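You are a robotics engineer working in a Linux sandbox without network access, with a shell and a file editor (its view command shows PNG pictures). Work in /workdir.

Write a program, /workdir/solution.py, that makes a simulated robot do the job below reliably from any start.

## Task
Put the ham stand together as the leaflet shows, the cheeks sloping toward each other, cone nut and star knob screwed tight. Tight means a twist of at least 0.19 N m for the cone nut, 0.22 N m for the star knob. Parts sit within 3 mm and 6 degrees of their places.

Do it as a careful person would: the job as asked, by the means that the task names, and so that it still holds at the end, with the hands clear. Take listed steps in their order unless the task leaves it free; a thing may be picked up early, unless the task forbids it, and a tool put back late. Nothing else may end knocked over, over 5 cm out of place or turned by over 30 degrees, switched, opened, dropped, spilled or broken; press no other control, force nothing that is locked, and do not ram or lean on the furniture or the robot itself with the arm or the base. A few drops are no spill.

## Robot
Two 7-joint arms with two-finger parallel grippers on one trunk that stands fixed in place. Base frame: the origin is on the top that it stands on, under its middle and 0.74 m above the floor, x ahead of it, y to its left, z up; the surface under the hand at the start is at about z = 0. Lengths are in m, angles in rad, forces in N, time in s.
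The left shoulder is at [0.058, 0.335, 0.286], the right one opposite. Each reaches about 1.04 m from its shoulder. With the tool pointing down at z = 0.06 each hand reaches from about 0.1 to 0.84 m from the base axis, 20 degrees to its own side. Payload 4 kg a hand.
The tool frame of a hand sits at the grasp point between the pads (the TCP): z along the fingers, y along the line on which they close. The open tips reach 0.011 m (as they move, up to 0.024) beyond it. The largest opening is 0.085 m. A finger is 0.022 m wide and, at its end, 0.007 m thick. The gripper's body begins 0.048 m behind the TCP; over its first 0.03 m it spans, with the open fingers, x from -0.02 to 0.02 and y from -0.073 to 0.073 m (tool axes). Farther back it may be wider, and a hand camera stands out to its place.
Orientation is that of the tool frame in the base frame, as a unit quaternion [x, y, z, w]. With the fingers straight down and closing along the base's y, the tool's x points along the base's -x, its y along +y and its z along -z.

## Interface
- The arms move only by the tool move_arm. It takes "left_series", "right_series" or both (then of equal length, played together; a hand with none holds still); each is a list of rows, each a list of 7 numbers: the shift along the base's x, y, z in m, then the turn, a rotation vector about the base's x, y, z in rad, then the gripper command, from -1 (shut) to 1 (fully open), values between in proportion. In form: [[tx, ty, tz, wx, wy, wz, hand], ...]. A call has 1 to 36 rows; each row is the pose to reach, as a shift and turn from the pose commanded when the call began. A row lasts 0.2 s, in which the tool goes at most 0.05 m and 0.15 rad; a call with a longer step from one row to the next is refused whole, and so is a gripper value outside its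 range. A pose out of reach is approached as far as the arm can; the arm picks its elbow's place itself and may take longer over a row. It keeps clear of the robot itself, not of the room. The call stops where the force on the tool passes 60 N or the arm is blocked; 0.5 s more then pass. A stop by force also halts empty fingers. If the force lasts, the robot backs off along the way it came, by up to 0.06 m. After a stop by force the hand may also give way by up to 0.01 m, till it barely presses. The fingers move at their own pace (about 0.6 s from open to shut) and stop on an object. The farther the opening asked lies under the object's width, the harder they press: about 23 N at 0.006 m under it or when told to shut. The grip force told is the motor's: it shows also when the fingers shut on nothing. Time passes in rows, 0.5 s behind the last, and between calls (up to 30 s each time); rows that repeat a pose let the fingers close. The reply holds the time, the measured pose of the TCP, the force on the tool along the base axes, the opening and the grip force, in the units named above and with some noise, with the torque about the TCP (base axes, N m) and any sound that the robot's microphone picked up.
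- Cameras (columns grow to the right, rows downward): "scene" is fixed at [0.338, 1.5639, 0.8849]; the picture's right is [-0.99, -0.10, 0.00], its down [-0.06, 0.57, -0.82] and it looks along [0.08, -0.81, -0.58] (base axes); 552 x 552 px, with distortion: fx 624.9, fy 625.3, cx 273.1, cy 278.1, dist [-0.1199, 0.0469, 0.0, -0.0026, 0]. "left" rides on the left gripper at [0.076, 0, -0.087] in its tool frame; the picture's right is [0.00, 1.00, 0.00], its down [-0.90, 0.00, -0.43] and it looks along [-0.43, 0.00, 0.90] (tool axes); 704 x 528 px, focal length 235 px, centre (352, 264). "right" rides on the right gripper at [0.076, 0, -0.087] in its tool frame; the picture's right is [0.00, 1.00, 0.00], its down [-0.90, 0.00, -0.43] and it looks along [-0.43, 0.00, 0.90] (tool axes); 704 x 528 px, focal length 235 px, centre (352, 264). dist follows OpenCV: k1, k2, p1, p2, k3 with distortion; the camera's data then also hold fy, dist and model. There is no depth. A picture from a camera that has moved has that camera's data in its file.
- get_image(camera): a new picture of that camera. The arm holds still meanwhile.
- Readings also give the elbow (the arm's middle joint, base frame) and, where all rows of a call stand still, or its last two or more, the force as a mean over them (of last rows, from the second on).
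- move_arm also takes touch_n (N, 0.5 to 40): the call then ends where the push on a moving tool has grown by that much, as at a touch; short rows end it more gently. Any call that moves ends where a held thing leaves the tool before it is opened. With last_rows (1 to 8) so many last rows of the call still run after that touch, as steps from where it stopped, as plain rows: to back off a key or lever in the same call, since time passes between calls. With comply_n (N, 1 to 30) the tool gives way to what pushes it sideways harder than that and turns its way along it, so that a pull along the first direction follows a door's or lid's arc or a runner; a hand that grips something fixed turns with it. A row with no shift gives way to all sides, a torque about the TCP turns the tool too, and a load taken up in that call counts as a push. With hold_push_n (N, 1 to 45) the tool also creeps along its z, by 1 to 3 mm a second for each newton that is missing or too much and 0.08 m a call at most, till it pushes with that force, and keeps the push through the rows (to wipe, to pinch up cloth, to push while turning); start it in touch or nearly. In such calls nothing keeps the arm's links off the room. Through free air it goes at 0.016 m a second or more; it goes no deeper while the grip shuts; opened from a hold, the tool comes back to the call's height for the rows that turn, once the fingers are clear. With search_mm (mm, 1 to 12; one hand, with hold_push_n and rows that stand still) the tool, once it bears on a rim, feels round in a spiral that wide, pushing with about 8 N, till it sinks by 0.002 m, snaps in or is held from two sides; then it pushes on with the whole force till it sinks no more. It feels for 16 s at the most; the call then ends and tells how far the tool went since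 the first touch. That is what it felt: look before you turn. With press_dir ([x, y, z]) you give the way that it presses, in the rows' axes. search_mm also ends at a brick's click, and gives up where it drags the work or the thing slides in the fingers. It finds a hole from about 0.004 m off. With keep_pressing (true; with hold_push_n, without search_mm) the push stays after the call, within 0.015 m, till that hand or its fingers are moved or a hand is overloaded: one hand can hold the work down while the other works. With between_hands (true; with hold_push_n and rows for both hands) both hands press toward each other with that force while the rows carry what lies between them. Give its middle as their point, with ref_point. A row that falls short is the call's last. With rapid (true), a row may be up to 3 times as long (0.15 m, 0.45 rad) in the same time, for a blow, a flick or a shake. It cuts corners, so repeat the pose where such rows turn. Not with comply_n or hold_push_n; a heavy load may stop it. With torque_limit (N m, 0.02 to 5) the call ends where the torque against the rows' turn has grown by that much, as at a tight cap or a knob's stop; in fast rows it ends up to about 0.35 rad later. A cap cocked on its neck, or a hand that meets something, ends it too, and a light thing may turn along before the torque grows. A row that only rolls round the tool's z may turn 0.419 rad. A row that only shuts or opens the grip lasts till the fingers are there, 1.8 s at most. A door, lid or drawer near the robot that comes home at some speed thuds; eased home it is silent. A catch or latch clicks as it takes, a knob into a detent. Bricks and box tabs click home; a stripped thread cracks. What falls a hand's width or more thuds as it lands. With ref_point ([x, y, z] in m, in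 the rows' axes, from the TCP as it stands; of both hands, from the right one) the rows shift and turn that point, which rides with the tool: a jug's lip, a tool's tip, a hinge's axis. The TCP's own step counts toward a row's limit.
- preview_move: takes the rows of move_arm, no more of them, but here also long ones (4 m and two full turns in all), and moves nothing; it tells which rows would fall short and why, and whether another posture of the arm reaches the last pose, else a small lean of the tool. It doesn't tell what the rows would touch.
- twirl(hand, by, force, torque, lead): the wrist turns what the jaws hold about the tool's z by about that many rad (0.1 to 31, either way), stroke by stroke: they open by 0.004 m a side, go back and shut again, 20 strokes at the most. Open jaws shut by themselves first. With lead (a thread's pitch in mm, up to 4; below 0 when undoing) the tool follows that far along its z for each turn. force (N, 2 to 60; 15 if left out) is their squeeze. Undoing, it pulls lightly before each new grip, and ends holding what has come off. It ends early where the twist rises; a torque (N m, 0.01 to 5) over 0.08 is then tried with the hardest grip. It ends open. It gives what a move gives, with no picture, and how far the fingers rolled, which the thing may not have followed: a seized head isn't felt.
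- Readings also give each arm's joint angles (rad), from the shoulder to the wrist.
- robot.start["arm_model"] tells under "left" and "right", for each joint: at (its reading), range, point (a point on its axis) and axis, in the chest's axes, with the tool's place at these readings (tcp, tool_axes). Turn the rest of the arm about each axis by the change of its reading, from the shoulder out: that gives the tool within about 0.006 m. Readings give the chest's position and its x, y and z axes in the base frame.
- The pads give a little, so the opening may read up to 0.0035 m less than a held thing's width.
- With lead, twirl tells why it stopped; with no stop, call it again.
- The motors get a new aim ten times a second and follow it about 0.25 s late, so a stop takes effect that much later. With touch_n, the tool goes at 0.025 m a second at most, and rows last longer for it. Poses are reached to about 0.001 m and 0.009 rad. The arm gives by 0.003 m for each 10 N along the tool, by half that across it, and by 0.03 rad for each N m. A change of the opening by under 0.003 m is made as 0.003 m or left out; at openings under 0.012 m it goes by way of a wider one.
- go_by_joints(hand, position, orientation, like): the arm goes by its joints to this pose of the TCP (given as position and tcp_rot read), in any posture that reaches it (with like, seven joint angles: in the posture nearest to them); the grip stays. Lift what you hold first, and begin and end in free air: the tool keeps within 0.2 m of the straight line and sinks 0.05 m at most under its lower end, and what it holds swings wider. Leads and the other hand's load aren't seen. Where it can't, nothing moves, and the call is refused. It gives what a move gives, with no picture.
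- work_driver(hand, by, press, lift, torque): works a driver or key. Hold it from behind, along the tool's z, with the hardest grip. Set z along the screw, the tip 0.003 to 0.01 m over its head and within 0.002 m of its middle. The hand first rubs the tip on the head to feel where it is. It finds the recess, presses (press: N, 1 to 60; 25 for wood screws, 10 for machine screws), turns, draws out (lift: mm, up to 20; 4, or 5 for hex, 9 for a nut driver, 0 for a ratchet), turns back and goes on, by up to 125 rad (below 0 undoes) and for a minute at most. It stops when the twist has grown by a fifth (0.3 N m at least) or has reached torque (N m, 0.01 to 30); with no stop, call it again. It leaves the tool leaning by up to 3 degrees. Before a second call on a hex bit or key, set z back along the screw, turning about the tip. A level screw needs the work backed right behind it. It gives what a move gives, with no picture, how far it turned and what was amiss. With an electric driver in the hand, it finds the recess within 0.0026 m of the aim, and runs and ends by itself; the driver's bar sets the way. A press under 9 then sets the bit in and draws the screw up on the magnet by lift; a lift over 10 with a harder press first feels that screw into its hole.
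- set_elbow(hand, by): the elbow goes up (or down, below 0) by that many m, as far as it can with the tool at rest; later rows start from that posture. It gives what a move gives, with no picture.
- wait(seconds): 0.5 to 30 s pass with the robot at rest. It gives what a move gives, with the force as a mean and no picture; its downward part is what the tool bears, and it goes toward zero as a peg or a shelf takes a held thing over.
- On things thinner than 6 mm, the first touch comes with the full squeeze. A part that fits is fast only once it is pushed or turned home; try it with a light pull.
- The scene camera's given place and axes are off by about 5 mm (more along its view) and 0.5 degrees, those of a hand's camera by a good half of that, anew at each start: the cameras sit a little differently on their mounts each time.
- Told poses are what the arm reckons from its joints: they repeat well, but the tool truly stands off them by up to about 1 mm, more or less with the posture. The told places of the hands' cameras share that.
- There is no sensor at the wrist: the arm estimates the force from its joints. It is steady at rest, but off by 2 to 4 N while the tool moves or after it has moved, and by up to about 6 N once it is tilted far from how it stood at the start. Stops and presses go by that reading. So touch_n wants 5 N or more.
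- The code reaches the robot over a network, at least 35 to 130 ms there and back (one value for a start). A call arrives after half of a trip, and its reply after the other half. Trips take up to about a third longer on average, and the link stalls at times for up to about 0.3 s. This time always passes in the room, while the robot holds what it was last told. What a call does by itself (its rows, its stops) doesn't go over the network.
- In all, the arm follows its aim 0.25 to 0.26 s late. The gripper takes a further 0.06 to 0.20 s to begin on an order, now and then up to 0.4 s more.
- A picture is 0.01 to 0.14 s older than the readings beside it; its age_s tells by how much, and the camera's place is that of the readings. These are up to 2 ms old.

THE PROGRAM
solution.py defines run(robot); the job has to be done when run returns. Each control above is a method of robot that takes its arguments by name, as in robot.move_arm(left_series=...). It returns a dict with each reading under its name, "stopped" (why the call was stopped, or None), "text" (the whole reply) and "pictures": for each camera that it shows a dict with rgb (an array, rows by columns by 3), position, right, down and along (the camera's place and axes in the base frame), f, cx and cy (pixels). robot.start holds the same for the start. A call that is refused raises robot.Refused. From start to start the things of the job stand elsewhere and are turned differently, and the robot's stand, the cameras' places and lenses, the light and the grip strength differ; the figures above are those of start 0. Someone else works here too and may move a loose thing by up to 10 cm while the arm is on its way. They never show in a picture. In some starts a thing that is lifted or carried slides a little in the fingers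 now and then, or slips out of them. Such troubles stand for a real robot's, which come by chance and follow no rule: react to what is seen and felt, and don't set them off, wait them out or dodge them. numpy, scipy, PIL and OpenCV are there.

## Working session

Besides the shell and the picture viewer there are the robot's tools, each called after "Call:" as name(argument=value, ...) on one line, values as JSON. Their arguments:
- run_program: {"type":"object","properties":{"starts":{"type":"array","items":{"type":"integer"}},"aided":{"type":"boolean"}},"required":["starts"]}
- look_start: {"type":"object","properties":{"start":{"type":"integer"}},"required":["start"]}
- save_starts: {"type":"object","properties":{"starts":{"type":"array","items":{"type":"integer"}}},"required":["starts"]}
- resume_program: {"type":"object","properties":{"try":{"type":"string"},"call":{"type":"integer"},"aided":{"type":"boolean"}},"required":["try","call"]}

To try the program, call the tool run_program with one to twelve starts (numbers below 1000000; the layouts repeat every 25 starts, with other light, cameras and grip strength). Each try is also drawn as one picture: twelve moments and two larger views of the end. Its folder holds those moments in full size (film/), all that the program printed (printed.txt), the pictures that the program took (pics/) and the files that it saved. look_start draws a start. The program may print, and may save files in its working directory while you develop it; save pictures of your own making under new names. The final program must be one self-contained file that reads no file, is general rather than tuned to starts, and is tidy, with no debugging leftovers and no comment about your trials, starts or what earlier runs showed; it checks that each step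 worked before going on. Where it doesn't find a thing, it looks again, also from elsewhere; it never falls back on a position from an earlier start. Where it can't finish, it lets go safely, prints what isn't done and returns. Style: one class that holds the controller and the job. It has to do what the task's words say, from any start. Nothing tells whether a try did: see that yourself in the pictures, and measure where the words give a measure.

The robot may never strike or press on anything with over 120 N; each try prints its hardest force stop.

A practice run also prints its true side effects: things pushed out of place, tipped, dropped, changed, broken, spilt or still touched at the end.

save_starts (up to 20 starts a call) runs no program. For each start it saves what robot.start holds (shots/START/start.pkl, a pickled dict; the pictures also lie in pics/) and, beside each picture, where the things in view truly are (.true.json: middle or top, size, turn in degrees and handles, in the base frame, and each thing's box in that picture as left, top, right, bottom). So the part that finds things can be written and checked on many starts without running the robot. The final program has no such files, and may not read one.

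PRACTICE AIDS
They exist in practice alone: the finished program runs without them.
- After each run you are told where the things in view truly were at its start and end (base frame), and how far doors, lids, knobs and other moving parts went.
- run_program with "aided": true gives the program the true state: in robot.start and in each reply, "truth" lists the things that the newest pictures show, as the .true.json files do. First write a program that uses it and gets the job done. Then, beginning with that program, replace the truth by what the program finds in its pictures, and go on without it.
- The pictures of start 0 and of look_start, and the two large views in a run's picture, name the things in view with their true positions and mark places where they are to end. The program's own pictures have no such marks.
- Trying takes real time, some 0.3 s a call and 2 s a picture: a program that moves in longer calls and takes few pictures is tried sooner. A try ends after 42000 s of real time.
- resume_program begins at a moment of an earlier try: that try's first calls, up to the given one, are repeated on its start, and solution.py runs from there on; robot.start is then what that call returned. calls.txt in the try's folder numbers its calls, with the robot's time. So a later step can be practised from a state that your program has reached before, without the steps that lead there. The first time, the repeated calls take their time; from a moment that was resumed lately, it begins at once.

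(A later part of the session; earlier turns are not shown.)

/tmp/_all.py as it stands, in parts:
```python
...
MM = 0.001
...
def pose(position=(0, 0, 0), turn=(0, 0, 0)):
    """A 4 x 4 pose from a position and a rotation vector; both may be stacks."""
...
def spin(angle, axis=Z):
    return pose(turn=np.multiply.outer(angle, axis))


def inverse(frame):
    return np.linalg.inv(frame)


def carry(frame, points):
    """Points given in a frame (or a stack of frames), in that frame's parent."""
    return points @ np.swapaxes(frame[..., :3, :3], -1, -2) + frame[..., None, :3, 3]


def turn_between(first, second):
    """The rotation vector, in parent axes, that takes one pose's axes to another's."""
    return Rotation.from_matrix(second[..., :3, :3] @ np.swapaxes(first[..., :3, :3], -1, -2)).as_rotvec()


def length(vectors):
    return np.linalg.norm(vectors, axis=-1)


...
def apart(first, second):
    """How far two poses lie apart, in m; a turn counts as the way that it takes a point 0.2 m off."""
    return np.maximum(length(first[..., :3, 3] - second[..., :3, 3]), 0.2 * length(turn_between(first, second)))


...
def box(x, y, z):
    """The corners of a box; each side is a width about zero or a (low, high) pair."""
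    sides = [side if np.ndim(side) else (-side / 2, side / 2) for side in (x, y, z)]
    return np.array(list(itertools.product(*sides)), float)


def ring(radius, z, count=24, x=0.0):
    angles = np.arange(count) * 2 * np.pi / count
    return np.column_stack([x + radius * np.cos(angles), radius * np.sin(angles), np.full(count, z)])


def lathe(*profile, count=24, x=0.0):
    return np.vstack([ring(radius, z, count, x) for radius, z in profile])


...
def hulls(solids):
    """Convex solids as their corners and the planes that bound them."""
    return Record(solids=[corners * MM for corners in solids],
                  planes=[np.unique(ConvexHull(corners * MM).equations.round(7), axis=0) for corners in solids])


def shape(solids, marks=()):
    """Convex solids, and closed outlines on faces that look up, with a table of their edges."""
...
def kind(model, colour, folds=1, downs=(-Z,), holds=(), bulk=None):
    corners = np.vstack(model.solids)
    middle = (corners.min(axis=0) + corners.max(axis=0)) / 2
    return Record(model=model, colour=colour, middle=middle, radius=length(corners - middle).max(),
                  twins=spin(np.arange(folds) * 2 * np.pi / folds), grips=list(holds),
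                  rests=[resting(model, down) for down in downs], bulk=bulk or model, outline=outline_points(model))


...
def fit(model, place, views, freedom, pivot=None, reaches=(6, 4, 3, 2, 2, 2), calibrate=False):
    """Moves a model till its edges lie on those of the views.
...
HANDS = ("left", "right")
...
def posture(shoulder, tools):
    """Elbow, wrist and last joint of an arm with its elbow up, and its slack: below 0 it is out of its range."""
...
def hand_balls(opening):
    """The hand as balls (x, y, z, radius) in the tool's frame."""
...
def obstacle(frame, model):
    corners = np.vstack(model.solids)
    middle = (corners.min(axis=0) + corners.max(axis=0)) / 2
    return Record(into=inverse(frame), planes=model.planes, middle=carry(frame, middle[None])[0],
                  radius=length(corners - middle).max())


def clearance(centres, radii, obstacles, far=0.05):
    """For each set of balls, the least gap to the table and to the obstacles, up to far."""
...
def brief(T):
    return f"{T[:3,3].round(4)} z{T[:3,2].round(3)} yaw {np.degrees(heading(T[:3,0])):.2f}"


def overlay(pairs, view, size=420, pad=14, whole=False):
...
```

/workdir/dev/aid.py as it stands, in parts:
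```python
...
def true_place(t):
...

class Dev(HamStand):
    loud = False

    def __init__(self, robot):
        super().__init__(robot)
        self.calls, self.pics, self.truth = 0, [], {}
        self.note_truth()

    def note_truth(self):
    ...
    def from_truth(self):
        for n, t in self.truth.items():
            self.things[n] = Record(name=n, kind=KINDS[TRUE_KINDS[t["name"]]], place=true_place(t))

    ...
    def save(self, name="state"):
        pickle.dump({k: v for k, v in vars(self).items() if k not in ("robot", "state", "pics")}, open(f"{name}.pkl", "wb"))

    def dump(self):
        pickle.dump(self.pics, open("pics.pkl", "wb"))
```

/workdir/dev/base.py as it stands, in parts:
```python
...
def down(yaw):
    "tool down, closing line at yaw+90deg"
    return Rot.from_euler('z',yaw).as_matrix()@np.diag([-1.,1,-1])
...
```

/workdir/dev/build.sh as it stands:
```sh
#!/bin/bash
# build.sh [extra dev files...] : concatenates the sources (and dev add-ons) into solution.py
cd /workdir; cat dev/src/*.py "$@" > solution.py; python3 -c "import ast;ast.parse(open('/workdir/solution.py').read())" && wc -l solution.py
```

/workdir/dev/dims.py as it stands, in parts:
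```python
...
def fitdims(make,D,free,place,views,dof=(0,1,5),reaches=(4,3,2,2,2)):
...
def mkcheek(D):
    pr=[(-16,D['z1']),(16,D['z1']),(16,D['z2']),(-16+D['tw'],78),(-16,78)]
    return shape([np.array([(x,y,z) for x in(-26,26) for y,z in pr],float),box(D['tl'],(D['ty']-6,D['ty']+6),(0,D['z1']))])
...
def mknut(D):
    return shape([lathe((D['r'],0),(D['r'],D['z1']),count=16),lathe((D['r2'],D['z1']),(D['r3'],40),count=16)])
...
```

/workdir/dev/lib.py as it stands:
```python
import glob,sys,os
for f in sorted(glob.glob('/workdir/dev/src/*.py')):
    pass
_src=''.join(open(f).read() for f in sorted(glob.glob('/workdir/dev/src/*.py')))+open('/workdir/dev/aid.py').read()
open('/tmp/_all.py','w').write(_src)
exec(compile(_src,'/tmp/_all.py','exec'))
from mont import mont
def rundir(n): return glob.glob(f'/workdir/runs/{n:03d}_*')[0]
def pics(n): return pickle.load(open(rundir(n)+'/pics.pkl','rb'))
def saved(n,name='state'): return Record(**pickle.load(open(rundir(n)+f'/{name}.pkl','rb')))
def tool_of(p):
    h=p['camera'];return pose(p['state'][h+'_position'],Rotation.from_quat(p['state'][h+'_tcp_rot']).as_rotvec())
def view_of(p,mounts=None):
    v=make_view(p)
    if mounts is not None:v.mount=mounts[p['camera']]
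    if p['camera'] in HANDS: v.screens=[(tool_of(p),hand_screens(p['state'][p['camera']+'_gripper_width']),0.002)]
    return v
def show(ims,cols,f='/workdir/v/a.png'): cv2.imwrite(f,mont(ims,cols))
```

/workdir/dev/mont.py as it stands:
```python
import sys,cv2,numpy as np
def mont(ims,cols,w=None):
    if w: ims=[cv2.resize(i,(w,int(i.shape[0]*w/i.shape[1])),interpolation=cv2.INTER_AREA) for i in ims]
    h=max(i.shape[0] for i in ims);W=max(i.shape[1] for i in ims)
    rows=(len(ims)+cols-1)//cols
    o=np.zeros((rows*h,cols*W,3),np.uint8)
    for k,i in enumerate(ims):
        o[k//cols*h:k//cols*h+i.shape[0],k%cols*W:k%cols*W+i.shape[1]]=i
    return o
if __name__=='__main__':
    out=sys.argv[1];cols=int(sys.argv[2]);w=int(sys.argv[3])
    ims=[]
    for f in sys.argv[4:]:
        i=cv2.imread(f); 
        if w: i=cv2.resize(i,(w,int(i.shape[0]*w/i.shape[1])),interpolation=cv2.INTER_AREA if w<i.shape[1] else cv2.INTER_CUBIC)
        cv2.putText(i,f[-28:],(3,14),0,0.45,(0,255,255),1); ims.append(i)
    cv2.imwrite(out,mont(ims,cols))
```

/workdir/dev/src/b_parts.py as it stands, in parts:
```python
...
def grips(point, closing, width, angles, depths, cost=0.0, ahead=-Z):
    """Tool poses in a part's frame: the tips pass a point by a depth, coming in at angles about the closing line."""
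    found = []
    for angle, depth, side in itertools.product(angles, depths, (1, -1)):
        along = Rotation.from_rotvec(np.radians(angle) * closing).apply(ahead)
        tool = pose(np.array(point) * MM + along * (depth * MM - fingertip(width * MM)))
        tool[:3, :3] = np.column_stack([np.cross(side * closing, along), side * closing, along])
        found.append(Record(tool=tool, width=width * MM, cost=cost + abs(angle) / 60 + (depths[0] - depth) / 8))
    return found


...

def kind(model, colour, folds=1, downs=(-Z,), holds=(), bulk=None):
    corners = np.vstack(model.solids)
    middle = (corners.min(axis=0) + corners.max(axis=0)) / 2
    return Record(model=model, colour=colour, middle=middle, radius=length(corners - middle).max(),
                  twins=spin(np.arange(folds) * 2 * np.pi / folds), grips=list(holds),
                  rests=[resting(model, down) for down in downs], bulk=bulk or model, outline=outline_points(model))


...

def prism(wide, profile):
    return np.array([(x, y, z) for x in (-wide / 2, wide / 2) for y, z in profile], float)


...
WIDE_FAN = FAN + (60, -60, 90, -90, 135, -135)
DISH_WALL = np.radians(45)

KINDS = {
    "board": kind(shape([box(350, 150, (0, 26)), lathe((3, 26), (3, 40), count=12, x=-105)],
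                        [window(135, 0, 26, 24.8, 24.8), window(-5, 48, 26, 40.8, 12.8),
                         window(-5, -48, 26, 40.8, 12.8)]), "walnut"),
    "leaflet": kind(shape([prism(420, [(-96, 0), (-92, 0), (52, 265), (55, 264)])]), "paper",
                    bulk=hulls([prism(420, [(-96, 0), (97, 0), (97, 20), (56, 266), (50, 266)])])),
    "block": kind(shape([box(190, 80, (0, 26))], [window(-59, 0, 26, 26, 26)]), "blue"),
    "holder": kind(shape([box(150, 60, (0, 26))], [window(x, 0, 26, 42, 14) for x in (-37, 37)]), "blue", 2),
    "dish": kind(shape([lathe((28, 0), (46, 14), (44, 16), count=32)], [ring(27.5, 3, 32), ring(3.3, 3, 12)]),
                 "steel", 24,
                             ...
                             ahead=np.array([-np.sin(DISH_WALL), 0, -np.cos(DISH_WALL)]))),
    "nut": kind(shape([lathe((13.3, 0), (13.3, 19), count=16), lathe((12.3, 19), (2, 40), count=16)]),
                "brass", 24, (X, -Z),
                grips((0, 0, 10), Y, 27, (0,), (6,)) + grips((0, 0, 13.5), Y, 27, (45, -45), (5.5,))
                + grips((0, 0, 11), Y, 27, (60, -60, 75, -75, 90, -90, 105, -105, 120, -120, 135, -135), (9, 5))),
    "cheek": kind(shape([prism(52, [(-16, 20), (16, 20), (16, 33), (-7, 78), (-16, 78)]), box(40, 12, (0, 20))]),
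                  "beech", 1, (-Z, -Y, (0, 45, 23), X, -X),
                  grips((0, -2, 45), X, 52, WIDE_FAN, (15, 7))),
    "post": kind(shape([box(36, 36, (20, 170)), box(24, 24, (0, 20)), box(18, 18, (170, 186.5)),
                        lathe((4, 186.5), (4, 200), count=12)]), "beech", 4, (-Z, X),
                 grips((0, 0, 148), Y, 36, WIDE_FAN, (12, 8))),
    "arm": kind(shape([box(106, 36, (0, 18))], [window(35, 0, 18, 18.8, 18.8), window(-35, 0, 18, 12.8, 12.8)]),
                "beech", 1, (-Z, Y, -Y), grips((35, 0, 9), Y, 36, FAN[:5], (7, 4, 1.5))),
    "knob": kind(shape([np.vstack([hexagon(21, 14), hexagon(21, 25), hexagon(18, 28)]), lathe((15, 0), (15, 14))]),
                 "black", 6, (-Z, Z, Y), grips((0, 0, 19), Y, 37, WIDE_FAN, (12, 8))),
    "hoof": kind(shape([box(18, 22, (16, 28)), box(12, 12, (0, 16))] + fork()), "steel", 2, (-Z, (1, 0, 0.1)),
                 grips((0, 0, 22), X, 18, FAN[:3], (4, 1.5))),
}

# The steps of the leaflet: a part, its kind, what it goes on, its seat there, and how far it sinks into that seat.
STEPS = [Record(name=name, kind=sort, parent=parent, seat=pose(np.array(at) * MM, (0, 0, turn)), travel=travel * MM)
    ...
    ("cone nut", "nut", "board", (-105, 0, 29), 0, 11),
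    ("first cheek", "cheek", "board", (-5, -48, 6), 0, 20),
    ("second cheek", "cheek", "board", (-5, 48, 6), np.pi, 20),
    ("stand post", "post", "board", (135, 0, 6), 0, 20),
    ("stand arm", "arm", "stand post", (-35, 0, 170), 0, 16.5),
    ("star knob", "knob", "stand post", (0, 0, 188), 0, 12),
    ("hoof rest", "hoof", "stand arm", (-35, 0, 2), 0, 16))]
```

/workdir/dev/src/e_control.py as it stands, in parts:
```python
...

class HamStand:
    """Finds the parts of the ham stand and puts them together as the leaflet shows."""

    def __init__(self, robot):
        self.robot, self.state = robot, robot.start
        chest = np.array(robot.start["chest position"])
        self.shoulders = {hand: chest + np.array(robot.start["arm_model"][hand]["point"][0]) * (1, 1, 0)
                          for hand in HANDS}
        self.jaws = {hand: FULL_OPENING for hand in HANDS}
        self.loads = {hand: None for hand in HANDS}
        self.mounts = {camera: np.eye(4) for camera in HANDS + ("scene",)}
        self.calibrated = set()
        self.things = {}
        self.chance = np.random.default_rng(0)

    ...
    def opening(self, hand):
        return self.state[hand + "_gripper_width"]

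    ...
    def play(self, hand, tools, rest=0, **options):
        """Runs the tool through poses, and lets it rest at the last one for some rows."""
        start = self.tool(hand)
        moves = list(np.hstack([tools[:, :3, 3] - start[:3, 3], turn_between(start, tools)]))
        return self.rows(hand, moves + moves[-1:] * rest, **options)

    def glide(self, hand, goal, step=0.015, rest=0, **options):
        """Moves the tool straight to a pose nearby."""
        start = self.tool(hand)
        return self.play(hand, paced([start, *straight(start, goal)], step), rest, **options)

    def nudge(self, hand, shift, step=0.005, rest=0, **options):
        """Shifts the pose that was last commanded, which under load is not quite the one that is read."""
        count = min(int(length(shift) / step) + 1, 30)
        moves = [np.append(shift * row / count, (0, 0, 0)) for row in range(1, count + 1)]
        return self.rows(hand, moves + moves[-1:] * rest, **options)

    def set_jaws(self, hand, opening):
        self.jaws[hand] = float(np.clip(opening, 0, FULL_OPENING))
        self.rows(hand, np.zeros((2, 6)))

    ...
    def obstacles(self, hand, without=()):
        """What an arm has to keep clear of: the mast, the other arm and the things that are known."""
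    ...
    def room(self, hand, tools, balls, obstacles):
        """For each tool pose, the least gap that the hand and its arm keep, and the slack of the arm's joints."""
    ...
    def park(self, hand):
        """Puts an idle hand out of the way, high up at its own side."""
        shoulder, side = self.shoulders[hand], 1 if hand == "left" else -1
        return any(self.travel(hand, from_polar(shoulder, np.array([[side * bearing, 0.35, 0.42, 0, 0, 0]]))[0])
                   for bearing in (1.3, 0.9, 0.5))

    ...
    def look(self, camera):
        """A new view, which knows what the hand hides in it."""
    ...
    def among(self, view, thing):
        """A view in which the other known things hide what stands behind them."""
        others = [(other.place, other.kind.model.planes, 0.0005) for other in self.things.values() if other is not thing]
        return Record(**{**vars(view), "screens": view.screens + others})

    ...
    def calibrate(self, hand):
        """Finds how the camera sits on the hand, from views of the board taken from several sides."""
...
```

View /workdir/v/a.png

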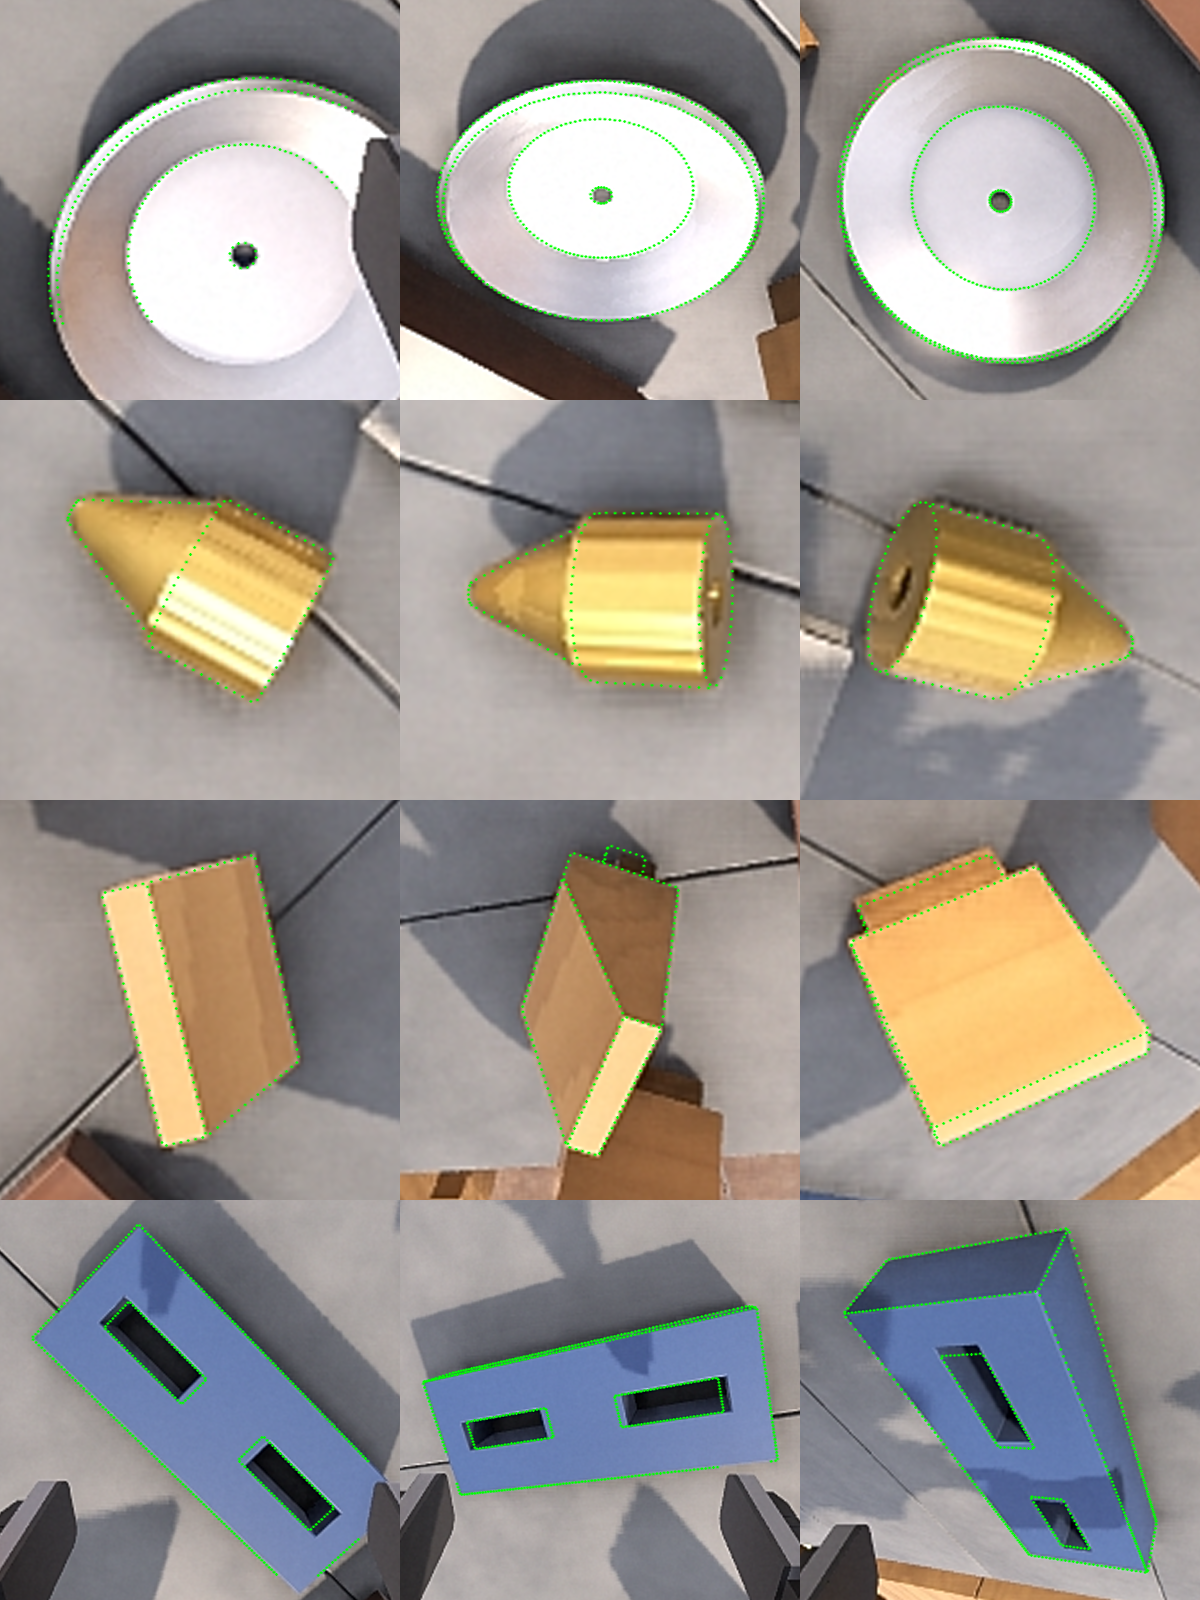

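```bash
cd /workdir; cat > /tmp/t.py <<'EOF'
import sys;sys.path.insert(0,'/workdir/dev')
from lib import *
import dims as D
P=pics(10);S=saved(10)
ims=[]
def V_(i): return [view_of(p,S.mounts) for p in P[5+3*i:8+3*i]]
t=S.things['dish'];V=V_(0)
pl,s=fit(t.kind.model,t.place,V,(.003,.003,.0001,0,0,0))
def mk(d): return shape([lathe((28,0),(d['r'],d['zr']),count=32)],[ring(d['ri'],d['zt'],32),ring(d['rf'],d['zf'],32),ring(d['rh'],d['zf'],12)])
d,pl=D.fitdims(mk,dict(r=46,zr=15,zt=16,ri=43.5,rf=27.5,zf=3,rh=3.3),['r','zr','zt','ri','rf','zf','rh'],pl,V,(0,1))
for v in V: ims.append(overlay([(mk(d),pl)],v,400))
t=S.things['nut'];V=V_(1)
pl,s=fit(t.kind.model,t.place,V,(.003,.003,.0003,0,0,.1))
d,pl=D.fitdims(D.mknut,dict(r=13.3,z1=19,r2=12.3,r3=2),['r','z1','r2','r3'],pl,V,(0,1,2,3,4,5));print(brief(pl))
for v in V: ims.append(overlay([(D.mknut(d),pl)],v,400))
t=S.things['cheek0'];V=V_(2)
pl,s=fit(t.kind.model,t.place,V,(.003,.003,.0003,0,0,.1))
d,pl=D.fitdims(D.mkcheek,dict(z1=20,z2=33,tw=9,tl=40,ty=-2),['z1','z2','tw','tl','ty'],pl,V,(0,1,2,5))
for v in V: ims.append(overlay([(D.mkcheek(d),pl)],v,400))
show(ims,3)
EOF
rm -f v/a.png; python3 /tmp/t.py
```

```text
{'r': 46.04, 'zr': 13.75, 'zt': 16.25, 'ri': 43.48, 'rf': 27.98, 'zf': 3.15, 'rh': 3.08} [ 0.3873 -0.3194 -0.0001] 67.0 med 0.17
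{'r': 13.16, 'z1': 20.2, 'r2': 11.82, 'r3': 2.46} [ 0.5498 -0.568   0.0127] 58.51 med 0.17
[ 0.5498 -0.568   0.0127] z[ 0.876 -0.481  0.001] yaw 58.51
{'z1': 19.71, 'z2': 34.39, 'tw': 9.16, 'tl': 39.92, 'ty': -3.19} [ 0.7684 -0.3932 -0.0006] -167.24 med 0.11
```

View /workdir/v/a.png

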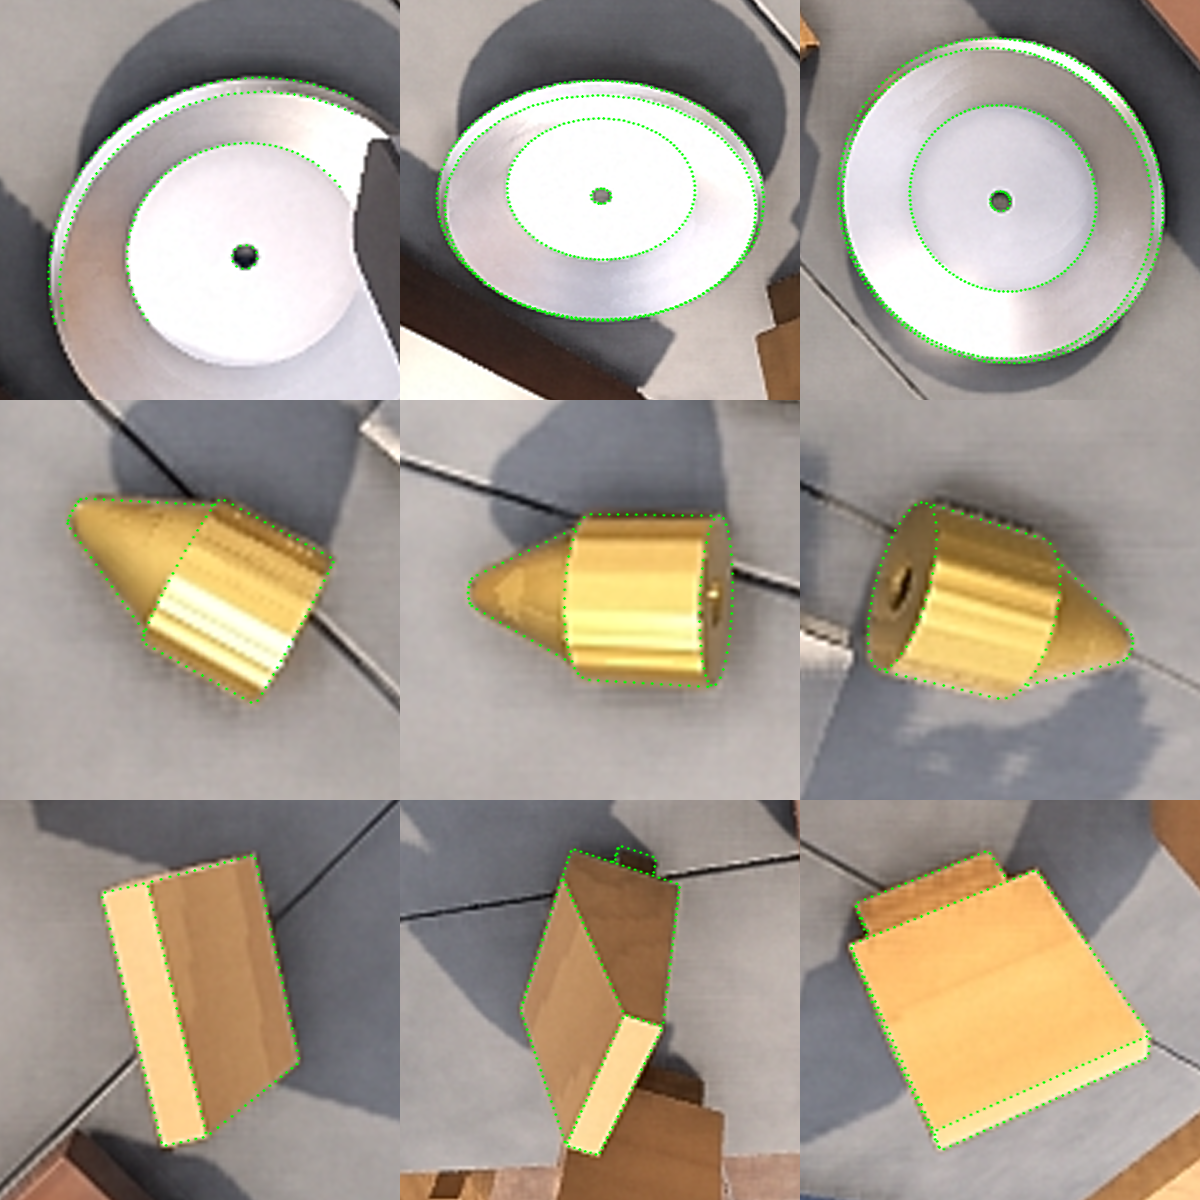

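```bash
cd /workdir; python3 - <<'EOF'
p='/workdir/dev/src/b_parts.py';s=open(p).read()
s=s.replace("for x in (-37, 37)]","for x in (-40, 40)]")
s=s.replace("DISH_WALL = np.radians(45)","DISH_WALL = np.radians(50)")
i=s.index('    "dish": kind(');j=s.index('    "nut": kind(')
s=s[:i]+'''    "dish": kind(shape([lathe((29, 0), (46, 13.7), (43.5, 16.2), count=32)], [ring(28, 3, 32), ring(3.2, 3, 12)]),
                 "steel", 24,
                 holds=grips((44.7, 0, 15), np.array([np.cos(DISH_WALL), 0, -np.sin(DISH_WALL)]), 3.5, (0,), (7,),
                             ahead=np.array([-np.sin(DISH_WALL), 0, -np.cos(DISH_WALL)])),
                 bulk=hulls([lathe((29, 0), (29, 3), count=12)] + dish_wall())),
'''+s[j:]
s=s.replace("def prism(",'''def dish_wall():
    """The sloping wall of the dish, as twelve convex pieces."""
    cut = np.array([(29, 0, 0), (46, 0, 13.7), (43.5, 0, 16.2), (28, 0, 3)])
    cuts = carry(spin(np.arange(13) * np.pi / 6), cut)
    return [np.vstack(pair) for pair in zip(cuts, cuts[1:])]


def prism(''')
s=s.replace("lathe((13.3, 0), (13.3, 19), count=16), lathe((12.3, 19), (2, 40), count=16)","lathe((13.2, 0), (13.2, 20), count=16), lathe((11.8, 20), (2.4, 40), count=16)")
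s=s.replace("(16, 33), (-7, 78), (-16, 78)]), box(40, 12, (0, 20))]","(16, 34), (-7, 78), (-16, 78)]), box(40, (-9, 3), (0, 20))]")
s=s.replace('"board", (-5, -48, 6), 0, 20)','"board", (-5, -45, 6), 0, 20)').replace('"board", (-5, 48, 6), np.pi, 20)','"board", (-5, 45, 6), np.pi, 20)')
s=s.replace('"arm", "stand post"','"arm", "post"').replace('"knob", "stand post"','"knob", "post"').replace('"hoof", "stand arm"','"hoof", "arm"')
s=s.replace("found.append(Record(tool=tool, width=width * MM, cost=cost + abs(angle) / 60 + (depths[0] - depth) / 8))","found.append((tool, cost + abs(angle) / 60 + (depths[0] - depth) / 8))")
s=s.replace("def kind(model, colour, folds=1, downs=(-Z,), holds=(), bulk=None):","def kind(model, colour, folds=1, downs=(-Z,), holds=(), width=0, bulk=None):")
s=s.replace("grips=list(holds),","width=width * MM,\n                  grips=np.array([tool for tool, _ in holds]), grip_costs=np.array([cost for _, cost in holds]),")
s=s.replace("-np.cos(DISH_WALL)])),\n                 bulk","-np.cos(DISH_WALL)])), width=3.5,\n                 bulk")
s=s.replace("135, -135), (9, 5))),","135, -135), (9, 5)), 26.5),").replace("WIDE_FAN, (15, 7))),","WIDE_FAN, (15, 7)), 52),").replace("Y, 36, WIDE_FAN, (12, 8))),","Y, 36, WIDE_FAN, (12, 8)), 36),")
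s=s.replace("FAN[:5], (7, 4, 1.5))),","FAN[:5], (7, 4, 1.5)), 36),").replace("Y, 37, WIDE_FAN, (12, 8))),","Y, 37, WIDE_FAN, (12, 8)), 37),").replace("FAN[:3], (4, 1.5))),","FAN[:3], (4, 1.5)), 18),")
open(p,'w').write(s)
EOF
cat > dev/src/g_job.py <<'EOF'

    # ------------------------------------------------------------ planning a grip

    def spread(self, thing):
        """The opening with which the fingers come to a thing."""
        return thing.kind.width + (0.007 if thing.kind is KINDS["dish"] else 0.018)

    def strain(self, hand, thing, tools):
        """What it costs to have the hand open round a thing at these poses; infinite where it can't be."""
        both = np.stack([tools, tools @ pose(-STAND_OFF * Z)])
        gaps, slack = self.room(hand, both, hand_balls(self.spread(thing)), self.obstacles(hand, [thing.name]))
        costs = 2 * (1 - slack).clip(0) ** 2 + 150 * (0.008 - gaps).clip(0) + 0.2 * (hand not in self.calibrated)
        return np.where((gaps > 0.0005) & (slack > 0), costs, np.inf).max(axis=0)

    def seat(self, step):
        return self.things[step.parent].place @ step.seat

    def seat_costs(self, hand, thing, step):
        """The cost of seating a thing with each of its grips, for each of its look-alike turns."""
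        tools = self.seat(step) @ thing.kind.twins[:, None] @ thing.kind.grips
        costs = self.strain(hand, thing, tools) + thing.kind.grip_costs
        hover = posture(self.shoulders[hand], pose((step.travel + HOVER) * Z) @ tools)
        return np.where((hover.slack > 0) & ((tools[..., 2, 2] < -0.99) | (not step.torque)), costs, np.inf)

    def free_spots(self, thing):
        """Places on the table with room round them, between the parts, where a thing can be set down."""
        others = [other for other in self.things.values() if other is not thing]
        corners = np.array([other.place[:2, 3] for other in self.things.values()] + [(0.3, 0)])
        spots = np.reshape(np.meshgrid(np.arange(0.2, 0.75, 0.03), np.arange(-0.7, 0.7, 0.03), 0.02), (3, -1)).T
        edges = ConvexHull(corners).equations
        spots = spots[(spots[:, :2] @ edges[:, :2].T + edges[:, 2]).max(axis=1) < 0]
        gaps = np.min([clearance(spots[:, None] + Z, 0, [obstacle(pose(Z) @ other.place, other.kind.bulk)], 0.12)
                       for other in others], axis=0)
        reach = np.min([np.abs(length(spots - shoulder * (1, 1, 0)) - 0.48) for shoulder in self.shoulders.values()], axis=0)
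        merit, chosen = np.where(gaps > thing.kind.outline[:, :2].max() + 0.015, gaps - 0.2 * reach, -np.inf), []
        while len(chosen) < 10 and np.isfinite(merit).any():
            chosen.append(spots[merit.argmax()] * (1, 1, 0))
            merit[length(spots - spots[merit.argmax()]) < 0.08] = -np.inf
        return np.array(chosen).reshape(-1, 3)

    def plan(self, thing, step):
        """The best hand and grip for a thing: straight to its seat, or else by way of standing it on the table."""
        kind, plans = thing.kind, []
        picks = {hand: self.strain(hand, thing, thing.place @ kind.twins[:, None] @ kind.grips) for hand in HANDS}
        seats = {hand: self.seat_costs(hand, thing, step).min(axis=0) for hand in HANDS}

        def offer(hand, costs, stop=None):
            costs = picks[hand] + costs
            twin, grip = np.unravel_index(costs.argmin(), costs.shape)
            plans.append(Record(cost=costs.min(), hand=hand, twin=kind.twins[twin], grip=kind.grips[grip], stop=stop))

        for hand in HANDS:
            offer(hand, seats[hand])
        if min(plan.cost for plan in plans) > REGRIP_COST:
            stops = (pose(self.free_spots(thing))[:, None] @ spin(np.arange(12) * np.pi / 6)).reshape(-1, 4, 4)
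            there = {hand: self.strain(hand, thing, stops[:, None] @ kind.grips) for hand in HANDS}
            onward = np.min([there[hand] + seats[hand] for hand in HANDS], axis=(0, 2))
            if len(kind.twins) >= 12:
                onward = onward.reshape(-1, 12).min(axis=1).repeat(12)
            for hand in HANDS:
                for stop, costs, rest in zip(stops, there[hand], onward):
                    offer(hand, costs + 0.3 * kind.grip_costs + rest + REGRIP_COST, stop)
        best = min(plans, key=lambda plan: plan.cost)
        self.require(np.isfinite(best.cost), f"no hand can take the {step.name} to its place")
        return best

    # ------------------------------------------------------------ handling

    @staticmethod
    def require(condition, trouble):
        if not condition:
            raise RuntimeError(trouble)

    def pick(self, thing, step):
        """Takes a thing and lifts it clear. Returns the plan that the grip was chosen for."""
        for _ in range(5):
            plan = self.plan(thing, step)
            hand, expected = plan.hand, thing.place
            self.take_turn(hand)
            self.set_jaws(hand, max(self.spread(thing), 0.06))
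            self.require(self.travel(hand, thing.place @ plan.twin @ plan.grip @ pose(-STAND_OFF * Z)),
                         f"the {hand} hand can't get to the {step.name}")
            if not self.track(thing, self.look(hand)):
                self.find(thing)
            elif apart(thing.place, expected) < 0.012:
                break
        else:
            raise RuntimeError(f"the {step.name} doesn't stay where it was seen")
        thing.place = thing.place @ plan.twin
        self.set_jaws(hand, self.spread(thing))
        self.glide(hand, thing.place @ plan.grip @ pose(-0.06 * Z))
        self.require(not self.glide(hand, thing.place @ plan.grip, touch_n=10), f"the way to the {step.name} is blocked")
        self.play(hand, (thing.place @ plan.grip)[None], rest=1)
        self.set_jaws(hand, 0)
        self.require(abs(self.opening(hand) - thing.kind.width + 0.001) < 0.005, f"the grip missed the {step.name}")
        self.track(thing, self.look(hand))
        self.loads[hand] = Record(thing=thing, place=inverse(self.tool(hand)) @ thing.place)
        self.glide(hand, pose(0.045 * Z) @ self.tool(hand), 0.008, rest=1)
        self.check_load(hand, self.look(hand))
        return plan

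    def check_load(self, hand, view):
        """Measures how the thing lies in the fingers now."""
        load, tool = self.loads[hand], self.tool(hand)
        place, support = fit(load.thing.kind.model, tool @ load.place, [view], (0.002, 0.0005, 0.001, 0.01, 0.05, 0.01), tool)
        self.require(support > 0.4 and self.opening(hand) > load.thing.kind.width - 0.006, "the thing has left the fingers")
        load.place, load.thing.place = inverse(tool) @ place, place

    def let_go(self, hand):
        """Opens the fingers and draws the hand back along them."""
        thing = self.loads[hand].thing
        thing.place = self.tool(hand) @ self.loads[hand].place
        self.set_jaws(hand, self.spread(thing) - 0.002)
        self.loads[hand] = None
        self.glide(hand, self.tool(hand) @ pose(-STAND_OFF * Z), 0.01, rest=1)

    def set_down(self, hand, stop):
        """Stands the carried thing on the table."""
        load = self.loads[hand]
        self.require(self.travel(hand, pose(0.03 * Z) @ stop @ inverse(load.place)), "the way to a free spot is blocked")
        self.check_load(hand, self.look(hand))
        self.glide(hand, pose(0.006 * Z) @ stop @ inverse(load.place))
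        self.nudge(hand, -0.009 * Z, 0.001, touch_n=5)
        self.let_go(hand)

    def line_up(self, hand, step):
        """Brings the carried thing right over its seat, seeing both in one picture. Returns the seat."""
        load, parent = self.loads[hand], self.things[step.parent]
        twins, lift = load.thing.kind.twins, pose((step.travel + HOVER) * Z)
        twin = twins[self.strain(hand, load.thing, self.seat(step) @ twins @ inverse(load.place)).argmin()]
        self.require(self.travel(hand, pose(0.03 * Z) @ lift @ self.seat(step) @ twin @ inverse(load.place)),
                     f"the {step.name} can't be carried to its place")
        for _ in range(5):
            view = self.look(hand)
            self.check_load(hand, view)
            self.require(self.track(parent, view), f"the {step.parent} isn't where it was")
            goal = lift @ self.seat(step) @ twin
            if len(twins) >= 12:
                goal = goal @ spin(turn_between(goal, load.thing.place)[2])
            if apart(goal, load.thing.place) < 0.0006:
                break
            self.glide(hand, goal @ inverse(load.place), 0.008, rest=1)
        return inverse(lift) @ goal
EOF
cat > dev/src/f_finding.py <<'EOF'

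    # ------------------------------------------------------------ finding things

    def track(self, thing, view):
        """Corrects a thing's place from a view. Tells whether the view confirms it."""
        freedom = (0.004, 0.004, 0.0003, 0.002, 0.002, 0.05 * (len(thing.kind.twins) < 12 or thing.place[2, 2] < 0.9))
        place, support = fit(thing.kind.model, thing.place, [self.among(view, thing)], freedom)
        if support > 0.45:
            thing.place = place
        return support > 0.45

    def take_turn(self, hand):
        """Makes a hand the working one."""
        if hand != self.working:
            self.park(HANDS[hand == "left"])
            self.working = hand
        if hand not in self.calibrated:
            self.calibrate(hand)
EOF
python3 - <<'EOF'
p='/workdir/dev/src/e_control.py';s=open(p).read()
s=s.replace("        self.calibrated = set()\n","        self.calibrated, self.working = set(), None\n")
s=s.replace("class HamStand:","STAND_OFF, HOVER, REGRIP_COST = 0.08, 0.008, 4.0\n\n\nclass HamStand:")
open(p,'w').write(s)
p='/workdir/dev/src/b_parts.py';s=open(p).read()
i=s.index("# The steps of the leaflet")
s=s[:i]+'''# The steps of the leaflet: a part, its kind, what it goes on, its seat there, how far it sinks into that seat,
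# and for a screwed part the twist in N m that makes it tight.
STEPS = [Record(name=name, kind=sort, parent=parent, seat=pose(np.array(at) * MM, (0, 0, turn)), travel=travel * MM,
                torque=torque)
         for name, sort, parent, at, turn, travel, torque in (
    ("steel dish", "dish", "board", (-105, 0, 26), 0, 14, 0),
    ("cone nut", "nut", "board", (-105, 0, 29), 0, 11, 0.19),
    ("first cheek", "cheek", "board", (-5, -45, 6), 0, 20, 0),
    ("second cheek", "cheek", "board", (-5, 45, 6), np.pi, 20, 0),
    ("stand post", "post", "board", (135, 0, 6), 0, 20, 0),
    ("stand arm", "arm", "post", (-35, 0, 170), 0, 30, 0),
    ("star knob", "knob", "post", (0, 0, 188), 0, 12, 0.22),
    ("hoof rest", "hoof", "arm", (-35, 0, 2), 0, 16, 0))]
'''
open(p,'w').write(s)
p='/workdir/dev/aid.py';s=open(p).read()
s=s.replace("class Dev(HamStand):",'''_fit = fit
SHOTS = []


def fit(model, place, views, freedom, *a, **k):
    new, support = _fit(model, place, views, freedom, *a, **k)
    if Dev.trace:
        name = [n for n, K in KINDS.items() if K.model is model][0]
        d = inverse(place) @ new
        print(f"     fit#{len(SHOTS)} {name} {support:.2f} {brief(new)} d {((new - place)[:3,3]*1000).round(1)} {np.degrees(turn_between(place,new)).round(1)}")
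        im = overlay([(model, new)], views[-1], 320, 25); cv2.putText(im, f"{len(SHOTS)} {name} {support:.2f}", (3, 14), 0, .5, (0, 255, 255), 1); SHOTS.append(im)
    return new, support


_out = open("log.txt", "w") if __name__ == "<run_path>" else None
say = print


def print(*a, **k):
    say(*a, **k, file=_out, flush=True)


class Dev(HamStand):
    trace = False

    def find(self, thing):
        print("   FIND", thing.name); thing.place = true_place(self.truth[thing.name])

    def plan(self, thing, step):
        t = time.time(); p = super().plan(thing, step)
        print(f"   plan {step.name} {p.hand} cost {p.cost:.2f} grip {brief(p.grip)} stop", None if p.stop is None else brief(p.stop), f"{time.time()-t:.1f}s")
        return p

    def tell(self, *names):
        print("   TRUTH", [(n, self.truth[n]["centre"], self.truth[n]["yaw"], self.truth[n]["tilt"]) for n in names])
''')
s=s.replace('''        pickle.dump(self.pics, open("pics.pkl", "wb"))''','''        pickle.dump(self.pics, open("pics.pkl", "wb")); pickle.dump(SHOTS, open("fits.pkl", "wb"))''')
open(p,'w').write(s)
EOF
cat > dev/x1.py <<'EOF'


def run(robot):
    j = Dev(robot); Dev.trace = True
    try:
        j.from_truth()
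        hand = "left" if j.things["board"].place[1, 3] > 0 else "right"
        j.take_turn(hand); j.from_truth()
        step = STEPS[0]; t = j.things["dish"]
        p = j.pick(t, step); j.tell("dish")
        seat = j.line_up(hand, step); j.tell("dish", "board")
        j.nudge(hand, -(step.travel + HOVER + 0.003) * Z, 0.002, touch_n=6)
        print("depth", brief(inverse(seat) @ j.tool(hand) @ j.loads[hand].place))
        j.look(hand); j.tell("dish", "board")
        j.let_go(hand)
        j.track(t, j.look(hand)); j.tell("dish", "board"); print(brief(inverse(seat) @ t.place))
        j.save()
    finally:
        j.dump()
EOF
dev/build.sh dev/aid.py dev/x1.py; cat > dev/fits.py <<'EOF'
import sys,glob,pickle,cv2
from mont import mont
d=glob.glob(f'/workdir/runs/{int(sys.argv[1]):03d}_*')[0];S=pickle.load(open(d+'/fits.pkl','rb'))
a=int(sys.argv[2]) if len(sys.argv)>2 else 0;b=int(sys.argv[3]) if len(sys.argv)>3 else a+15
cv2.imwrite('/workdir/v/a.png',mont(S[a:b],5))
EOF
```

```text
1033 solution.py
```

Call:
run_program(starts=[4], aided=true)

```text
start 4: the program ran to its end; ended at 115 s after 67 calls; force stops 0; side effects: none; picture: runs/011_start4/film.png
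truly, at the start (base frame, m): ham stand board middle [0.543, -0.251, 0.02], turned 143.0 degrees; stand post middle [0.319, 0.148, 0.1], turned 98.0 degrees; stand arm middle [0.263, -0.002, 0.009], turned 106.0 degrees; hoof rest middle [0.136, -0.088, 0.049], turned 147.0 degrees; side cheek middle [0.504, -0.477, 0.039], turned 56.0 degrees; side cheek middle [0.749, -0.48, 0.039], turned -171.0 degrees; steel dish middle [0.845, -0.377, 0.008], turned -105.0 degrees; cone nut middle [0.684, -0.436, 0.014], turned 178.0 degrees; star knob middle [0.114, 0.017, 0.014], turned -59.0 degrees; leaflet middle [0.31, -0.539, 0.133], turned 139.0 degrees; parts block middle [0.182, -0.118, 0.013], turned 147.0 degrees; cheek holder middle [0.686, -0.545, 0.013], turned 135.0 degrees
truly, at the end (base frame, m): ham stand board middle [0.543, -0.251, 0.02], turned 143.0 degrees; stand post middle [0.319, 0.148, 0.1], turned 98.0 degrees; stand arm middle [0.263, -0.002, 0.009], turned 106.0 degrees; hoof rest middle [0.136, -0.088, 0.049], turned 147.0 degrees; side cheek middle [0.504, -0.477, 0.039], turned 56.0 degrees; side cheek middle [0.749, -0.48, 0.039], turned -171.0 degrees; steel dish middle [0.627, -0.314, 0.036], turned 7.0 degrees; cone nut middle [0.684, -0.436, 0.014], turned 178.0 degrees; star knob middle [0.114, 0.017, 0.014], turned -59.0 degrees; cheek holder middle [0.686, -0.545, 0.013], turned 135.0 degrees; leaflet middle [0.31, -0.539, 0.133], turned 139.0 degrees
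```

```bash
cd /workdir; cut -c1-260 runs/011*/log.txt; rm -f v/a.png; python3 dev/fits.py 11
```

```text
  [5] travel left True [0.1537 0.6672 0.42  ] z[ 0. -0. -1.] yaw 74.48 [-0.538, 0.094, 0.869, 1.428, -0.07, 1.653, 0.098] slack 1.33 cpu 8.0
  [11] travel right True [ 0.4534 -0.2137  0.205 ] z[ 0.209 -0.209 -0.955] yaw -178.69 [0.185, 0.332, -0.403, 1.895, 0.524, 0.944, 2.264] slack 1.24 cpu 10.3
  [15] travel right True [ 0.5172 -0.1729  0.2129] z[ 0.399 -0.399 -0.825] yaw 5.47 [0.948, 0.471, 0.36, 1.784, 0.564, 0.894, -0.981] slack 2.97 cpu 5.1
  [19] travel right True [ 0.4973 -0.3682  0.1844] z[ 0.399  0.399 -0.825] yaw -57.47 [-0.288, 0.363, 0.246, 2.08, -1.004, 0.817, 0.227] slack 1.95 cpu 3.5
  [23] travel right True [ 0.5692 -0.1096  0.1664] z[-0.    -0.565 -0.825] yaw 55.03 [0.677, 0.969, 0.052, 0.932, 0.424, 1.62, 0.347] slack 1.40 cpu 4.8
  [28] travel right True [ 0.543  -0.3118  0.2215] z[ 0.     0.565 -0.825] yaw 90.00 [-0.499, 0.623, -0.302, 1.491, -0.433, 1.239, 1.984] slack 1.95 cpu 4.2
     fit#0 board 0.86 [ 0.5419 -0.2499  0.0017] z[0. 0. 1.] yaw 142.52 d [-1.1  1.1  1.7] [ 0.   0.  -0.5]
   plan steel dish right cost 2.09 grip [0.0579 0.     0.026 ] z[-0.766  0.    -0.643] yaw -90.00 stop None 0.0s
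  [35] travel right True [ 0.7854 -0.2738  0.0775] z[ 0.383 -0.663 -0.643] yaw 30.00 [0.538, 1.208, 0.358, 0.925, 0.632, 1.026, -0.234] slack 1.73 cpu 5.6
     fit#1 dish 0.78 [ 0.8441 -0.3751 -0.    ] z[-0.001 -0.001  1.   ] yaw -105.00 d [-0.9  1.9 -0. ] [ 0. -0. -0.]
  [39] move_arm {'touch_n': 10} t 74.2 [0.815, -0.3246, 0.0252] F [-0.8, 1.4, 2.9] T [0.04, 0.18, -0.01] w 0.0109 0.1 right joints allow a turn about the tool's z of: [3.316, -3.316]
     fit#2 dish 0.47 [ 0.8434 -0.3764  0.    ] z[-0.001 -0.     1.   ] yaw 120.00 d [-0.7 -1.3  0.1] [-0. -0.  0.]
     fit#3 dish 0.72 [ 0.8438 -0.3756  0.0462] z[-0.008  0.023  1.   ] yaw 120.10 d [0.5 0.4 1.2] [-1.1 -0.6  0.1]
   TRUTH [('dish', [0.844, -0.376, 0.054], -105.0, 2)]
  [52] travel right True [ 0.5916 -0.36    0.1053] z[ 0.453  0.601 -0.659] yaw 142.81 [-0.333, 0.785, 0.253, 1.873, -1.384, 1.04, -2.189] slack 1.67 cpu 23.1
     fit#4 dish 0.69 [ 0.6269 -0.3144  0.0754] z[0.028 0.019 0.999] yaw -126.95 d [ 0.1 -0.6 -1.9] [-0.9  1.4  0.3]
     fit#5 board 0.80 [ 0.5441 -0.2494  0.001 ] z[-0.002 -0.002  1.   ] yaw 142.48 d [1.1 1.6 1. ] [ 0.1 -0.1 -0.5]
     fit#6 dish 0.70 [ 0.6274 -0.3128  0.0494] z[-0.003 -0.002  1.   ] yaw -126.63 d [-0.6  0.5  0.4] [-0.   0.2  0.3]
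     fit#7 board 0.81 [ 0.5429 -0.2487  0.0019] z[-0.003 -0.005  1.   ] yaw 142.55 d [-1.2  0.8  0.9] [ 0.1 -0.1  0.1]
     fit#8 dish 0.69 [ 0.6259 -0.3126  0.0505] z[-0.003  0.002  1.   ] yaw -126.72 d [0.  0.  0.1] [-0.2  0.  -0.1]
     fit#9 board 0.85 [ 0.5432 -0.2488  0.0025] z[-0.003 -0.005  1.   ] yaw 142.58 d [ 0.2 -0.2  0.6] [0. 0. 0.]
     fit#10 dish 0.70 [ 0.6256 -0.3135  0.0498] z[-0.001 -0.003  1.   ] yaw -126.67 d [-0.2  0.1 -0.1] [-0.2  0.  -0. ]
     fit#11 board 0.86 [ 0.5428 -0.249   0.0026] z[-0.003 -0.005  1.   ] yaw 142.58 d [-0.4 -0.1  0.2] [-0.  0. -0.]
     fit#12 dish 0.69 [ 0.6268 -0.3123  0.0507] z[-0.    -0.009  1.   ] yaw -126.76 d [ 0.2 -0.2 -0. ] [-0.1  0.  -0. ]
     fit#13 board 0.87 [ 0.5431 -0.2491  0.0027] z[-0.002 -0.005  1.   ] yaw 142.58 d [ 0.3 -0.1  0.1] [-0.  0. -0.]
   TRUTH [('dish', [0.627, -0.313, 0.057], 8.0, 1), ('board', [0.543, -0.251, 0.02], 143.0, 0)]
  [63] move_arm {'touch_n': 6} t 110.1 [0.5897, -0.3604, 0.0605] F [-0.6, -1.8, -0.7] T [-0.11, 0.02, 0.01] w 0.0031 39.6 right joints allow a turn about the tool's z of: [1.047, -5.061] | stopped in row 12 (right hand): the force on the tool changed by as muc
depth [0.0013 0.0001 0.0055] z[ 0.002 -0.003  1.   ] yaw -0.06
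   TRUTH [('dish', [0.626, -0.314, 0.043], 7.0, 4), ('board', [0.543, -0.251, 0.02], 143.0, 0)]
     fit#14 dish 0.47 [ 0.6218 -0.3161  0.034 ] z[-0.006 -0.005  1.   ] yaw -126.81 d [-3.9 -2.  -0.1] [ 0. -0.  0.]
   TRUTH [('dish', [0.627, -0.314, 0.036], 7.0, 0), ('board', [0.543, -0.251, 0.02], 143.0, 0)]
[ 0.0052 -0.0019  0.0054] z[ 0.002 -0.003  1.   ] yaw -0.06
```

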